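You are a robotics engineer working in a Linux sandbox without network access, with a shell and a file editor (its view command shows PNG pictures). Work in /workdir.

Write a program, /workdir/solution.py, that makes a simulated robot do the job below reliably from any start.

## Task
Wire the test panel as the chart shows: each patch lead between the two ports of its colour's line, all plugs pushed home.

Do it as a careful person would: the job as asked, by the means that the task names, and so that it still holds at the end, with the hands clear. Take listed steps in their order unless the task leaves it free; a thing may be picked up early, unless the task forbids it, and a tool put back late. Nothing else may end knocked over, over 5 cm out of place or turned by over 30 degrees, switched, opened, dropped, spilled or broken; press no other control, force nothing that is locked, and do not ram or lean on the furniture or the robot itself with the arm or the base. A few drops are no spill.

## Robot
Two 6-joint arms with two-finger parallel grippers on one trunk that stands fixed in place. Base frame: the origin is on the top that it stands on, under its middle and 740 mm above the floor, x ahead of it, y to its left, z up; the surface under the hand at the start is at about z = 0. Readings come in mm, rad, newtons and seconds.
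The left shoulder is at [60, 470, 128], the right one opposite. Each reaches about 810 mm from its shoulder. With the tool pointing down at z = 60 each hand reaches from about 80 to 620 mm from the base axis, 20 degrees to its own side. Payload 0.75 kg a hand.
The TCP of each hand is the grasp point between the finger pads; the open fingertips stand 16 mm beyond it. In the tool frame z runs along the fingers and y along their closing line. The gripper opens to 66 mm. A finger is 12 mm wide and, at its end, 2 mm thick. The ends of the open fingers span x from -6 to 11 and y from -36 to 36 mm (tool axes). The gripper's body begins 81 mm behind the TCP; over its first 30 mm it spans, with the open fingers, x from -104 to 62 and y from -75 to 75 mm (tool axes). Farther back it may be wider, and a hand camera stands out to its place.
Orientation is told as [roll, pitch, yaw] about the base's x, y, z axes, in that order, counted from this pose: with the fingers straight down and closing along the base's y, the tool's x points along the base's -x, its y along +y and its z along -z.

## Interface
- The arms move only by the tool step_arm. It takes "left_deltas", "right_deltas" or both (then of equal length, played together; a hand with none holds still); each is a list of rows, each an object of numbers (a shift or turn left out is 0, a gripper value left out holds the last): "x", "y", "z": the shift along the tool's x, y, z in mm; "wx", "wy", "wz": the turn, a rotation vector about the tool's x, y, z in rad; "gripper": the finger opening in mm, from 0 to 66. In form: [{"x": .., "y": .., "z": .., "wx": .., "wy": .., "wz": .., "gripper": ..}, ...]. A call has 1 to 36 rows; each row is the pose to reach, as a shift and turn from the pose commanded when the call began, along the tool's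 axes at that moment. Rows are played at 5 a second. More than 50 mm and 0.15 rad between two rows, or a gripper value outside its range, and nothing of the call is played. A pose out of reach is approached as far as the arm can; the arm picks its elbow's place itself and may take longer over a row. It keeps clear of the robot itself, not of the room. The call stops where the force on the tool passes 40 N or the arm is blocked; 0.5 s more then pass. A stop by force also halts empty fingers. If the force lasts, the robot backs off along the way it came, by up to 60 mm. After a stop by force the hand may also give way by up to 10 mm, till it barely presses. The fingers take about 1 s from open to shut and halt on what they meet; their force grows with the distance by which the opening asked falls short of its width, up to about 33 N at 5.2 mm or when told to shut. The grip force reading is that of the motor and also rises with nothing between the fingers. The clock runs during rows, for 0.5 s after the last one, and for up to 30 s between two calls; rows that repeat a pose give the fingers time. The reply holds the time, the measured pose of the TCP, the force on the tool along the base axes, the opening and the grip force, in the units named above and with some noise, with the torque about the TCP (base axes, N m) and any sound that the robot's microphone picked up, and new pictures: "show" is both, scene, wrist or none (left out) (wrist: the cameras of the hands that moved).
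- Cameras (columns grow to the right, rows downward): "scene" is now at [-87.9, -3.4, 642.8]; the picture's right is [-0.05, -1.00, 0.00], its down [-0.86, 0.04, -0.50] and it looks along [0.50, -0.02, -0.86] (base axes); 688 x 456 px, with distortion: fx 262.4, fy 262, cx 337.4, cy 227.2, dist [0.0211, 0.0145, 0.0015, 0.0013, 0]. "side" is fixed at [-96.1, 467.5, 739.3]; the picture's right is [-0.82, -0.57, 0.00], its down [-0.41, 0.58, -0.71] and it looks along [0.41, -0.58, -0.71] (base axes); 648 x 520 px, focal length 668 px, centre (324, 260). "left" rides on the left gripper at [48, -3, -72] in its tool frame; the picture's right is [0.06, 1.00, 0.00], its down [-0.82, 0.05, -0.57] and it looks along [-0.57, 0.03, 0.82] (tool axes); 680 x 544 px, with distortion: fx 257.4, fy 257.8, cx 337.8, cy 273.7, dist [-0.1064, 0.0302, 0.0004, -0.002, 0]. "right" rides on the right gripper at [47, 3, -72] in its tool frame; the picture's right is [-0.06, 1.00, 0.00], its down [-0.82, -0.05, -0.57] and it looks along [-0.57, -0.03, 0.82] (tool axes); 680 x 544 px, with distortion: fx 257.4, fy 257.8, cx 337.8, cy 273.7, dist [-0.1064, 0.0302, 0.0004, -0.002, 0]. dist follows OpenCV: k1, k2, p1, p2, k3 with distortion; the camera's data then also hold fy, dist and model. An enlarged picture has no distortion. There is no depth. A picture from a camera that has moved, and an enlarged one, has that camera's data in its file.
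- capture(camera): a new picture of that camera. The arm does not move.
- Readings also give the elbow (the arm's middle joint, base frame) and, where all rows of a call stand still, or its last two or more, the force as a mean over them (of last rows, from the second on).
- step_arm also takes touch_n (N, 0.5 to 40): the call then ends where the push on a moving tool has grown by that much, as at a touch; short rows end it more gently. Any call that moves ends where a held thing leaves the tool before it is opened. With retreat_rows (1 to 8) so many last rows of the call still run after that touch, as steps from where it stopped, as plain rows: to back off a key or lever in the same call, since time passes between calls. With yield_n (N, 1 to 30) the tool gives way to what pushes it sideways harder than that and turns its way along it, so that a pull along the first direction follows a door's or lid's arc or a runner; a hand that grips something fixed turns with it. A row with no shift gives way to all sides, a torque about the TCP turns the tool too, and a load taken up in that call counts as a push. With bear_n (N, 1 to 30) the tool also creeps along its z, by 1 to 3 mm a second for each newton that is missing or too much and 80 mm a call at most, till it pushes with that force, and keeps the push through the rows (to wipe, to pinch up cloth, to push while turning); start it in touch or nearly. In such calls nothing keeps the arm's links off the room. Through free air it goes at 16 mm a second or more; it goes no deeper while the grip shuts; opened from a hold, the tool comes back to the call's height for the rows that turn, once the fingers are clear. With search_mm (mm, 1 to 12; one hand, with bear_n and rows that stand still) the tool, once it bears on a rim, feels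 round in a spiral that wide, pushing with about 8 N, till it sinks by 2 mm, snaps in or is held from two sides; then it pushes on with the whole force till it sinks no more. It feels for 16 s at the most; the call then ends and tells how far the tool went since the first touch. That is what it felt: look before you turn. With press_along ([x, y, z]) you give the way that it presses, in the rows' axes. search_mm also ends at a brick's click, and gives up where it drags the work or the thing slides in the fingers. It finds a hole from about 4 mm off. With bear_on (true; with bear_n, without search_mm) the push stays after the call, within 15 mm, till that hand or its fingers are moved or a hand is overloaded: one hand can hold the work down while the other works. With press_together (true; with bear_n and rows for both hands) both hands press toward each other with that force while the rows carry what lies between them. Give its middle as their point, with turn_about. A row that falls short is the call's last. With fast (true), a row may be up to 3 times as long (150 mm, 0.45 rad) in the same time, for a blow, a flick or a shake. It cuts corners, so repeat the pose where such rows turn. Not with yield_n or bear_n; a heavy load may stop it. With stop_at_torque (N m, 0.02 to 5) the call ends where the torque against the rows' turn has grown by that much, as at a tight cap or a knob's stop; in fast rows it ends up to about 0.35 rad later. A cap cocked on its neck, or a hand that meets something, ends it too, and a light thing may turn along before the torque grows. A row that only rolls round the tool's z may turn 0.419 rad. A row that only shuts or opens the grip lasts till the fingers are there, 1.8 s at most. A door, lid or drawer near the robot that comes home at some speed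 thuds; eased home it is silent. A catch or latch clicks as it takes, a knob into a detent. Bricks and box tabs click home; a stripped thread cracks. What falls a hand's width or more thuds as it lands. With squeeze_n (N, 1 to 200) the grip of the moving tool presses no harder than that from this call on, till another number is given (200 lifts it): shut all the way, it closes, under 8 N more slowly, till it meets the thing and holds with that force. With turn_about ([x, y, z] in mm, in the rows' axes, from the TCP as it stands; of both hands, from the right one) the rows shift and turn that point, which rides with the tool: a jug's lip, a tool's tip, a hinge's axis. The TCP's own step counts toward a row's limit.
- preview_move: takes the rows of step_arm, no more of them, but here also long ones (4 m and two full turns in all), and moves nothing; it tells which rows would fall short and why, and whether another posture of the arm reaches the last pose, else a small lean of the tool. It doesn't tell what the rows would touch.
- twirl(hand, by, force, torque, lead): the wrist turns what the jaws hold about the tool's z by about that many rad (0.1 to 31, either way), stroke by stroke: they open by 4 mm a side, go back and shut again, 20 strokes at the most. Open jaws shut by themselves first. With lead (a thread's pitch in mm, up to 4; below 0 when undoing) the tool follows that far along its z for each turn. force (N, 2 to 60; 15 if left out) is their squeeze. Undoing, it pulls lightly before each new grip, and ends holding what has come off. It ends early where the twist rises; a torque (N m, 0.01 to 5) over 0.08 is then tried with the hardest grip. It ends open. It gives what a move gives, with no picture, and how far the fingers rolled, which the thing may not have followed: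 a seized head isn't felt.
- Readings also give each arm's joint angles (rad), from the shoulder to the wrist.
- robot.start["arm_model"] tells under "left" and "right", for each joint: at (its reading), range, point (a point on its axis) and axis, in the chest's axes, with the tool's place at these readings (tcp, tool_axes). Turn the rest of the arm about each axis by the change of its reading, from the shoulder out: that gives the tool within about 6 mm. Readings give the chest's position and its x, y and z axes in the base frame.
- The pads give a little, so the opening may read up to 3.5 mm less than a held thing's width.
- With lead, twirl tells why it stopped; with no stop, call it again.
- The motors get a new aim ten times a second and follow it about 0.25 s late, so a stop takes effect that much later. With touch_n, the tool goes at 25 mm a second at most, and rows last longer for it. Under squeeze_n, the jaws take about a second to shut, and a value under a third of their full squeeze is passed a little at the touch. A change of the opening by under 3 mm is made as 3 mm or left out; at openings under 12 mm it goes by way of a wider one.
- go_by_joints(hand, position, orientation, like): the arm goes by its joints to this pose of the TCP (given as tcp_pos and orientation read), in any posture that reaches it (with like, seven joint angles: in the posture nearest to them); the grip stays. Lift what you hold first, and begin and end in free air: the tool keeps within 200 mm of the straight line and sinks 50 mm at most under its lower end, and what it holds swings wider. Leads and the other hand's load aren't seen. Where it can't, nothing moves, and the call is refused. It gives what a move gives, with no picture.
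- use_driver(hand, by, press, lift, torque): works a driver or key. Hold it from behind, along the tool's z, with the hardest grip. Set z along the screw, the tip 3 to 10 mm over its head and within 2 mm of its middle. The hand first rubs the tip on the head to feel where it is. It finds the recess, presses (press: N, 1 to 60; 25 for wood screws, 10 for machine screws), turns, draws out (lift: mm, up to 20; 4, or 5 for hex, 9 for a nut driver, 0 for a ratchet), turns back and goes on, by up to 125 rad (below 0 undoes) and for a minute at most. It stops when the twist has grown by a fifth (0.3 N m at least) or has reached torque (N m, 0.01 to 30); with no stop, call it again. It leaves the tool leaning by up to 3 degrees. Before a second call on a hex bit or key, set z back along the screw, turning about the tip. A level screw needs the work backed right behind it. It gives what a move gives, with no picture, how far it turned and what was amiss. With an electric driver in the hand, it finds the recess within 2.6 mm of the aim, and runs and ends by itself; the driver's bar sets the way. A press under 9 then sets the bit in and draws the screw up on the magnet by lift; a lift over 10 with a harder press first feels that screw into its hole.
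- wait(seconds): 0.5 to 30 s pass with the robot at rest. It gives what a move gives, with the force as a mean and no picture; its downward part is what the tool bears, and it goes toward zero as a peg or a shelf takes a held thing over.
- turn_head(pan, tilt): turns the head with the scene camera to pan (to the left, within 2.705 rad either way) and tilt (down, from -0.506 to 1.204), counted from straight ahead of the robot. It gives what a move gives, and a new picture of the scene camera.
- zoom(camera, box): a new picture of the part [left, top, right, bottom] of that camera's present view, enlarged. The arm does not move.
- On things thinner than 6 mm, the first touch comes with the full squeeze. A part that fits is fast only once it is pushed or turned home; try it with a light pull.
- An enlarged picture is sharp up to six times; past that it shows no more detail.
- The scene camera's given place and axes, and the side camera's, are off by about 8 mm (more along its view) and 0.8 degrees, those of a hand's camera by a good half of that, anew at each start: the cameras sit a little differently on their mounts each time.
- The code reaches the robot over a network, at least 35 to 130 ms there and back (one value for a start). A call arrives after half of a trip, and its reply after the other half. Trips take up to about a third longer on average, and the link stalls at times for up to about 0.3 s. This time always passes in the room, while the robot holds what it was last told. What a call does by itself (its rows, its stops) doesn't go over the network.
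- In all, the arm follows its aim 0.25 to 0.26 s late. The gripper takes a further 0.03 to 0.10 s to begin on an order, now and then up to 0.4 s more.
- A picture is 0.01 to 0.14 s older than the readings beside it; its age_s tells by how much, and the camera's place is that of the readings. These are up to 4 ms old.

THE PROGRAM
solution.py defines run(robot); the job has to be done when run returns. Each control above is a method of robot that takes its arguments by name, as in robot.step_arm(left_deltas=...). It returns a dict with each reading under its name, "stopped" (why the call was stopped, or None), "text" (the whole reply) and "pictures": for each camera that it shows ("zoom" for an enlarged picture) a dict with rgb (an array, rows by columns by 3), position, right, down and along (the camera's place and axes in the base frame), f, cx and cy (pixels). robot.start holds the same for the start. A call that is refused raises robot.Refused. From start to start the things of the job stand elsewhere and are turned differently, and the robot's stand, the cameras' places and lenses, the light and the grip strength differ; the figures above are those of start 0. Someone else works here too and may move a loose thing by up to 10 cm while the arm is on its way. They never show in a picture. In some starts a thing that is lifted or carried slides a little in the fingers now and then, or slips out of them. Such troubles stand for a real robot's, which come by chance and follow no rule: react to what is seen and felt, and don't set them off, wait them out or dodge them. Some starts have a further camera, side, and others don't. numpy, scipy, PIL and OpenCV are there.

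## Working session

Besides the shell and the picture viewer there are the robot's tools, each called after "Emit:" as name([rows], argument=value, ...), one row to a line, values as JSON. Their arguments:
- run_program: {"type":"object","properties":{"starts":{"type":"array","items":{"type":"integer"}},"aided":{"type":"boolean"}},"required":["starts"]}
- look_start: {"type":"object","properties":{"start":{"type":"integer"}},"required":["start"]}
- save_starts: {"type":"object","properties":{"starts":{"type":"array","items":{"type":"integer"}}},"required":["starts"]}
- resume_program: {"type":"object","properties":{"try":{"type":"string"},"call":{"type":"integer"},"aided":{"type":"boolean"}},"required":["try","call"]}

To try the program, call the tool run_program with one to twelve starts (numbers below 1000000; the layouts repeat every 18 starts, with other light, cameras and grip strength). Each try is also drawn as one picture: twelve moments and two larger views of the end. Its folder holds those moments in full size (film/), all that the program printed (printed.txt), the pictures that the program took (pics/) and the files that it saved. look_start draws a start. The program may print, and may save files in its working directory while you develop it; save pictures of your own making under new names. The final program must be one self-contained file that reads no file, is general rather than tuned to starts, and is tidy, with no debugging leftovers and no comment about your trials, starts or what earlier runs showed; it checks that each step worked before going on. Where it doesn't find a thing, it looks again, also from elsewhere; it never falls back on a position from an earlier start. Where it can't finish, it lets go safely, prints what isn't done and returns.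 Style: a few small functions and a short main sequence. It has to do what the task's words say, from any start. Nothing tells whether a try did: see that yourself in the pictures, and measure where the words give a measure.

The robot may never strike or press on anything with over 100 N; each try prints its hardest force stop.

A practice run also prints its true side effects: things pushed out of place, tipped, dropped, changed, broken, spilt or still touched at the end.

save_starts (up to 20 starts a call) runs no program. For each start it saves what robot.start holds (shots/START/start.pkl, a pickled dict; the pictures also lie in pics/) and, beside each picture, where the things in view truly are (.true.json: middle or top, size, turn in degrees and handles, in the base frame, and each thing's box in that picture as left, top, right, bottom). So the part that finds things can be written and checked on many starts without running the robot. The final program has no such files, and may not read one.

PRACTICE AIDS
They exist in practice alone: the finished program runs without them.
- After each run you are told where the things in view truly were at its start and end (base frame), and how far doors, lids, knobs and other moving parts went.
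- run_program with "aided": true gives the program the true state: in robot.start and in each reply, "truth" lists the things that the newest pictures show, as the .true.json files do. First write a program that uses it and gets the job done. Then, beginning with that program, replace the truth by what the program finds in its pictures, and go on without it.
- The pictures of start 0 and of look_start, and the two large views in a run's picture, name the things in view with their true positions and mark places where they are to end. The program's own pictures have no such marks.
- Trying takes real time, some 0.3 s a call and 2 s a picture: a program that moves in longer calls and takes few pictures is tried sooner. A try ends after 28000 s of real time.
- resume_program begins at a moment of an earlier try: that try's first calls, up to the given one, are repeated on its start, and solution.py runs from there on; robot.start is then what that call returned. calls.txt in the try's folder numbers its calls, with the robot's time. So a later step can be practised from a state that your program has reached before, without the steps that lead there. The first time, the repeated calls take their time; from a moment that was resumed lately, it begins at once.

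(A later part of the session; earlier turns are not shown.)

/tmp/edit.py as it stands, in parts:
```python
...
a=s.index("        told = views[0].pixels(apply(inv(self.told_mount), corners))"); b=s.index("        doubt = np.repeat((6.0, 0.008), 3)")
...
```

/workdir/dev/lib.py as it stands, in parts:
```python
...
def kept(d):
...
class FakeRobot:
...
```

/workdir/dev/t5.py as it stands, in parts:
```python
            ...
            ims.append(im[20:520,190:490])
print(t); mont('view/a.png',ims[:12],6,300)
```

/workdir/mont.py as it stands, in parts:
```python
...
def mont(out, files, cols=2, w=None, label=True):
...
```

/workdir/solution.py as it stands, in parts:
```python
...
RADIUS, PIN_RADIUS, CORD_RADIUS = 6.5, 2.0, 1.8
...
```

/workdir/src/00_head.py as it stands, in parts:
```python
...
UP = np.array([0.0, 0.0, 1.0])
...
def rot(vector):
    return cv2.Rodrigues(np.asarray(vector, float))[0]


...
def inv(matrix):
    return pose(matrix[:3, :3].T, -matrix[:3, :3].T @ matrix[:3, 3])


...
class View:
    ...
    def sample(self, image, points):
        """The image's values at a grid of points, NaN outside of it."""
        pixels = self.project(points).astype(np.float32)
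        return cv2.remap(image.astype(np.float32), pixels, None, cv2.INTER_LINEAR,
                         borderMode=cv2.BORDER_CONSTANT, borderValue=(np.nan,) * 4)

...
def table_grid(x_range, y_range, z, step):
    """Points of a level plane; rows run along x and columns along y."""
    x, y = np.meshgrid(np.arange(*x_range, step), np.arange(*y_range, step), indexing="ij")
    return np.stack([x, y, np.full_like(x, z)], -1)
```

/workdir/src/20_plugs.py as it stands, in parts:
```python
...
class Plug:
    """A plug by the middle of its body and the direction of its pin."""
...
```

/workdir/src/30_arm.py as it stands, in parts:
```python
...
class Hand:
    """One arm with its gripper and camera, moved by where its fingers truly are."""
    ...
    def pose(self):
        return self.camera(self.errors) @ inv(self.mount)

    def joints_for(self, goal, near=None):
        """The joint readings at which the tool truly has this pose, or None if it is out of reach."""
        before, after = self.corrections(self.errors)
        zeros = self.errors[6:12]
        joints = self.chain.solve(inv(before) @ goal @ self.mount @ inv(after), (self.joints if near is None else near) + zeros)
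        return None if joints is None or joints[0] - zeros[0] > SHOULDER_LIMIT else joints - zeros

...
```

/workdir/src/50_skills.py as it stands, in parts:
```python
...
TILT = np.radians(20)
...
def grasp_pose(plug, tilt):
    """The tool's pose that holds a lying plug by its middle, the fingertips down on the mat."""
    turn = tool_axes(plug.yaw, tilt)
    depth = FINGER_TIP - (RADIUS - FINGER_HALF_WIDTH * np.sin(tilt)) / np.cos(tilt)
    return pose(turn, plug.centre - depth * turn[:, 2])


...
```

```bash
cd /workdir && cut -c1-170 runs/016_start15/log.txt | sed -n 1,75p; tail -3 runs/016_start15/calls.txt; grep -c . runs/016_start15/calls.txt; ls -la --time-style=full-iso runs/016_start15 | head
```

```text
left [ 7.6 -2.1  0.2] [ 0.2 -0.   0.  -0.3 -1.6 -1.8] [-0.3  0.5  0.4  0.1 -0.  -0.2]
right [-0.6  8.6 -0. ] [ 0.5  0.2  0.1 -5.6 -0.5 -0.4] [ 3.5  6.  -7.3  0.1  0.  -0.3]
[403.6 -28.1  42.5]
[403.6 -28.1  42.5] 1.36 {'red': [([315.0, -67.0], 0, 0.98), ([315.0, -19.0], 0, 0.97)]}
red [315.2 -18.5   6.5] 0 0.95 at grasp [ 1.   0.1  1.4  0.1 -0.2 -0.1]
 width 11.6 [ 1.5  0.  12.1]
  up [([288.0, -15.0, 353.0], -89.0, 90), ([184.0, -2.0, 54.0], 71.0, 7)] [295.1 -11.4 362.4]
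  over [([447.0, 413.0, 343.0], -89.0, 90), ([342.0, 398.0, 45.0], 94.0, 8)] [459.8 410.4 354.6]
   (460, 410, 310) [([444.0, 412.0, 311.0], -89.0, 90), ([359.0, 406.0, 26.0], 96.0, 10)]
   (400, 410, 265) [([387.0, 413.0, 266.0], -89.0, 91), ([343.0, 411.0, 18.0], 95.0, 49)]
   (330, 410, 170) [([314.0, 411.0, 170.0], -89.0, 91), ([342.0, 406.0, 10.0], -161.0, 70)]
   (330, 365, 120) [([316.0, 367.0, 119.0], -89.0, 91), ([341.0, 404.0, 7.0], -71.0, 90)]
[403.6 -28.1  42.5] 1.36 {'black': [([299.0, -106.0], 3, 0.98), ([301.0, -154.0], 3, 0.97), ([279.0, -430.0], -80, 0.75)]}
black [ 299.1 -106.5    6.5] 4 0.93 at grasp [ 0.3  1.1  1.4 -0.  -0.3  0.2]
 width 11.6 [ 0.9  0.  12.3]
[403.6 -28.1  42.5] 1.36 {'black': [([303.0, -152.0], -17, 0.98), ([312.0, -46.0], 5, 0.94), ([279.0, -432.0], -83, 0.74)]}
black [311.9 -45.5   6.5] 5 0.89 at grasp [0.5 0.5 1.3 0.1 0.  0.1]
 width 11.6 [ 0.9  0.  12.2]
  up [] [298.  -39.7 359.1]
  over [] [458.9 498.6 355.8]
   (460, 495, 310) []
   (400, 495, 265) []
   (330, 495, 170) []
   (330, 450, 120) []
[403.6 -28.1  42.5] 1.36 {'blue': [([340.0, -222.0], -8, 0.99), ([333.0, -270.0], -8, 0.99)]}
blue [ 333.  -269.     6.5] -8 0.95 at grasp [ 1.   0.4  1.2 -0.  -0.3  0. ]
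 width 11.6 [ 1.3  0.  11.9]
  port 10 tip [ 0.8 -1.1  1.9] ang [-0.1  0.2 -0.3]
    0 [ 1.2 -1.2  0.6] [-0.1  0.2 -0.2] [-4. -3. -0.] [] [([373.0, -231.0, 41.0], -88.0, 90)]
    0 [ 1.  -0.8 -0.1] [ 0.   0.2 -0.1] [-4. -3.  0.] [] []
    3 [-0.3 -0.3 -2.6] [-0.1  0.1 -0.1] [-6. -3. -1.] [] [([376.0, -230.0, 42.0], -87.0, 90)]
    3 [-0.2 -0.3 -3.6] [-0.1  0.3  0.1] [-8. -3. -1.] [] []
    3 [-0.3 -0.4 -4. ] [-0.1  0.3  0.1] [-10.  -3.   1.] [] [([378.0, -230.0, 42.0], -87.0, 90)]
    6 [-0.4 -0.2 -6.1] [-0.2  0.2  0. ] [-7. -2. -2.] [] []
    6 [-0.3 -0.2 -7.9] [-0.3  0.2  0.1] [-11.  -4.  -1.] [] [([381.0, -230.0, 42.0], -87.0, 90)]
    6 [-0.3 -0.3 -8.3] [-0.4  0.3  0.2] [-13.  -4.   0.] [] []
    9 [-0.3 -0.2 -8.6] [-0.3  0.3 -0. ] [-14.  -3.  -1.] [] [([382.0, -230.0, 42.0], -87.0, 90)]
    12 [-0.3 -0.2 -9.2] [-0.2  0.4  0. ] [-17.  -3.  -0.] [] []
    15 [ -0.5  -0.  -13.3] [ 0.1 -0.1 -0. ] [-14.  -1.  -4.] ['heard: snap'] [([387.0, -230.0, 42.0], -87.0, 90)]
[403.6 -28.1  42.5] 1.36 {'blue': [([364.0, -209.0], -12, 0.98)]}
blue [ 364.5 -208.7    6.5] -12 0.95 at grasp [ 1.4  2.8  2.3  0.6 -0.6  0.5]
 width 11.6 [ 1.7  0.  12.9]
  port 9 tip [ 0.9 -0.4  1.5] ang [-0.2  0.   0.2]
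    0 [ 0.6 -0.4  0.7] [-0.3  0.   0.1] [-4. -4. -0.] [] [([372.0, -185.0, 43.0], -87.0, 90)]
    0 [ 0.6 -0.4  0.7] [-0.2  0.1 -0.1] [-4. -3. -2.] [] []
    3 [ 0.5 -0.5  0.5] [-0.3  0.2  0.1] [-7. -3. -2.] [] [([373.0, -185.0, 43.0], -87.0, 90)]
    6 [ 0.4 -1.2 -0.1] [-0.2  0.3 -0. ] [-9. -2. -2.] [] []
    9 [ 0.3 -1.6 -1.2] [-0.3  0.2  0.4] [-9. -0. -4.] [] [([374.0, -185.0, 42.0], -87.0, 90)]
    9 [ 0.3 -1.6 -3.2] [-0.4  0.   0.2] [-9. -2. -3.] [] []
    9 [ 0.2 -1.  -5.1] [-0.4 -0.1  0.2] [-8. -0. -5.] [] [([378.0, -184.0, 42.0], -86.0, 89)]
    9 [ 0.4 -1.1 -6.4] [-0.4 -0.1  0.2] [-10.  -1.  -3.] [] []
    9 [ 0.2 -1.1 -7.1] [-0.4  0.   0.1] [-14.  -4.  -1.] [] [([380.0, -184.0, 42.0], -87.0, 89)]
    9 [ 0.2 -1.  -7.4] [-0.5  0.  -0. ] [-15.  -5.  -1.] [] []
    12 [-0.  -1.4 -7.8] [-0.4  0.2  0. ] [-16.  -4.  -2.] [] [([381.0, -184.0, 43.0], -87.0, 89)]
    15 [ 0.2 -1.2 -8.6] [-0.3  0.2 -0.2] [-18.  -1.  -2.] [] []
    15 [  0.1  -1.3 -10.8] [-0.1 -0.2 -0.1] [-14.   1.  -5.] [] [([384.0, -184.0, 42.0], -87.0, 89)]
    15 [  0.1  -1.2 -12.3] [-0.1 -0.2 -0. ] [-17.  -1.  -4.] ['heard: snap'] [([385.0, -184.0, 42.0], -87.0, 89)]
[403.6 -28.2  42.5] 1.37 {'green': [([303.0, 15.0], 10, 0.98), ([295.0, 62.0], 10, 0.98)]}
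green [303.4  15.1   6.5] 11 0.95 at grasp [-1.   0.5  1.2  0.3  0.1  0.2]
 width 11.6 [-0.4  0.  12.5]
  port 11 tip [ 0.4 -0.5  1.8] ang [-0.1  0.1 -0.2]
    0 [ 0.7 -1.   0.8] [-0.1  0.2  0.3] [-4. -3. -0.] [] [([374.0, -275.0, 41.0], -87.0, 90)]
    0 [ 0.5 -0.8  0.4] [-0.1  0.2  0.2] [-4. -2.  0.] [] []
    3 [ 0.8 -0.1 -1.5] [-0.1  0.2  0.2] [-5. -2. -1.] [] [([376.0, -275.0, 42.0], -87.0, 90)]
    3 [ 0.1 -0.2 -2.9] [-0.1  0.2  0.3] [-6. -2. -2.] [] []
    3 [ 0.1 -0.3 -3.8] [-0.1  0.3  0.4] [-7. -2. -1.] [] [([378.0, -274.0, 42.0], -87.0, 90)]
    3 [ 0.  -0.8 -4.3] [-0.1  0.3  0.4] [-8. -2. -1.] [] []
    6 [ 0.  -0.7 -4.8] [-0.1  0.3  0.3] [-9. -1. -2.] [] [([379.0, -274.0, 42.0], -87.0, 90)]
    9 [ 0.2 -0.1 -7.2] [-0.2  0.1  0.2] [-7.  0. -3.] [] []
    9 [ 0.2 -0.2 -9. ] [-0.2  0.   0.2] [-11.  -2.  -2.] [] [([383.0, -274.0, 42.0], -87.0, 90)]
    9 [-0.1 -0.2 -9.8] [-0.2  0.2  0.1] [-15.  -3.   1.] [] []
    9 [-0.1 -0.2 -9.9] [-0.   0.3  0.2] [-15.  -2.   2.] [] [([384.0, -274.0, 42.0], -87.0, 90)]
    12 [  0.   -0.5 -10.5] [-0.   0.4  0.2] [-19.  -4.   1.] [] []
    15 [  0.   -0.2 -14.4] [ 0.2 -0.   0.1] [-12.  -1.  -3.] ['heard: snap'] [([389.0, -274.0, 42.0], -87.0, 90)]
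[403.7 -28.2  42.5] 1.38 {'green': [([252.0, -134.0], 76, 0.95)]}
545 574.4 s zoom
546 579.6 s step_arm
547 579.8 s zoom
547
total 42096
drwxr-xr-x  4 agent agent     4096 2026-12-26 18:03:38.802413198 +0000 .
drwxr-xr-x 28 agent agent     4096 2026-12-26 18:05:23.954417041 +0000 ..
-rw-r--r--  1 agent agent    10667 1970-01-01 00:00:00.000000000 +0000 calls.txt
drwxr-xr-x  2 agent agent     4096 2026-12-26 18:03:38.746413196 +0000 film
-rw-r--r--  1 agent agent  1492642 1970-01-01 00:00:00.000000000 +0000 film.png
-rw-r--r--  1 agent agent 41490712 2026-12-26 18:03:25.258412703 +0000 kept.pkl
-rw-r--r--  1 agent agent    10368 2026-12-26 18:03:16.094412368 +0000 log.txt
drwxr-xr-x  2 agent agent    20480 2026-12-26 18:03:22.113469414 +0000 pics
-rw-r--r--  1 agent agent      671 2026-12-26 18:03:25.258412703 +0000 printed.txt
```

```bash
cd /workdir && cat > /tmp/c.py <<'EOF'
import sys; sys.path.insert(0,'dev'); from lib import *
K=kept('runs/016_start15')
S=[v for t,v,e in K if t=='survey']
print(len(S))
g=table_grid((50,600),(-440,600),RADIUS,1.0)
ims=[]
for k in (3,7,9,len(S)//3-1):
    im=np.nanmax([v.sample(v.rgb,g) for v in S[3*k:3*k+3]],0); im=np.uint8(np.nan_to_num(im))[::-1,::-1,::-1].copy()
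    for y in range(-400,600,100): cv2.putText(im,str(y),(600-y-10,545),0,.5,(0,255,255))
    for x in range(100,600,100): cv2.putText(im,str(x),(0,600-x+4),0,.5,(0,255,255))
    ims.append(im)
mont('view/a.png',ims,2,800)
P=[v for t,v,e in K if t=='panel'][0]
R=FakeRobot(15)
for side,port,roll in (('left',8,-35),('left',8,-25),('left',6,-15),('left',6,0),('left',5,0),('right',7,0),('right',8,0),('right',6,0),('left',7,-10)):
    h=Hand(R,side,P); pl=Plug('red',(0,0,6.5),0); held=inv(grasp_pose(pl,TILT))@pose(np.eye(3),pl.centre)
    G=pose(rot(P.yaw*UP)@rot((np.radians(roll)*h.sign,0,0)),P.port(port,14))@inv(held)
    print(side,port,roll,h.joints_for(G,h.rest))
EOF
python3 /tmp/c.py 2>&1 | grep -v Warn; sed -n '76,200p' runs/016_start15/log.txt | grep -E "port|snap|TROUBLE" | cut -c1-150
```

```text
  im=np.nanmax([v.sample(v.rgb,g) for v in S[3*k:3*k+3]],0); im=np.uint8(np.nan_to_num(im))[::-1,::-1,::-1].copy()
30
left 8 -35 [ 1.09  0.88  0.91 -0.12  0.66  1.3 ]
left 8 -25 [ 1.12  1.04  0.55 -0.17  1.03  1.27]
left 6 -15 [ 1.07  0.74  1.08 -0.24  0.94  1.25]
left 6 0 [ 1.11  0.99  0.59 -0.32  1.42  1.16]
left 5 0 [ 1.08  0.75  1.03 -0.33  1.21  1.2 ]
right 7 0 [ 0.96  0.45  1.57 -0.35  0.94  1.12]
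right 8 0 [ 0.9   0.35  1.75 -0.36  0.85  1.08]
right 6 0 [ 1.02  0.56  1.38 -0.34  1.03  1.14]
left 7 -10 [ 1.12  1.08  0.42 -0.25  1.34  1.19]
  port 7 tip [-1.1 -0.4  1.7] ang [-0.   0.   0.2]
    15 [ -0.1  -0.  -14.3] [ 0.2  0.1 -0.1] [-16.  -1.  -3.] ['heard: snap'] [([382.0, -94.0, 42.0], -87.0, 89)]
  port 8 tip [0.  0.8 0.9] ang [-0.2 -0.1 -0.1]
    15 [  0.4   0.6 -15. ] [ 0.1 -0.2 -0.2] [-19.   3.   1.] ['heard: snap'] [([384.0, -139.0, 42.0], -89.0, 89)]
  port 5 tip [-0.2  0.1  3.2] ang [0.1 0.1 0.1]
    12 [  0.7  -0.1 -14. ] [ 0.1  0.2 -0.1] [-16.   4.   0.] ['heard: snap'] [([379.0, -4.0, 42.0], -88.0, 90)]
  port 6 tip [ 0.1 -0.1  2.5] ang [-0.2  0.1 -0.1]
    15 [  0.3   0.1 -13.5] [ 0.2 -0.2 -0.2] [-18.   3.  -1.] ['heard: snap'] [([381.0, -49.0, 42.0], -88.0, 90)]
```

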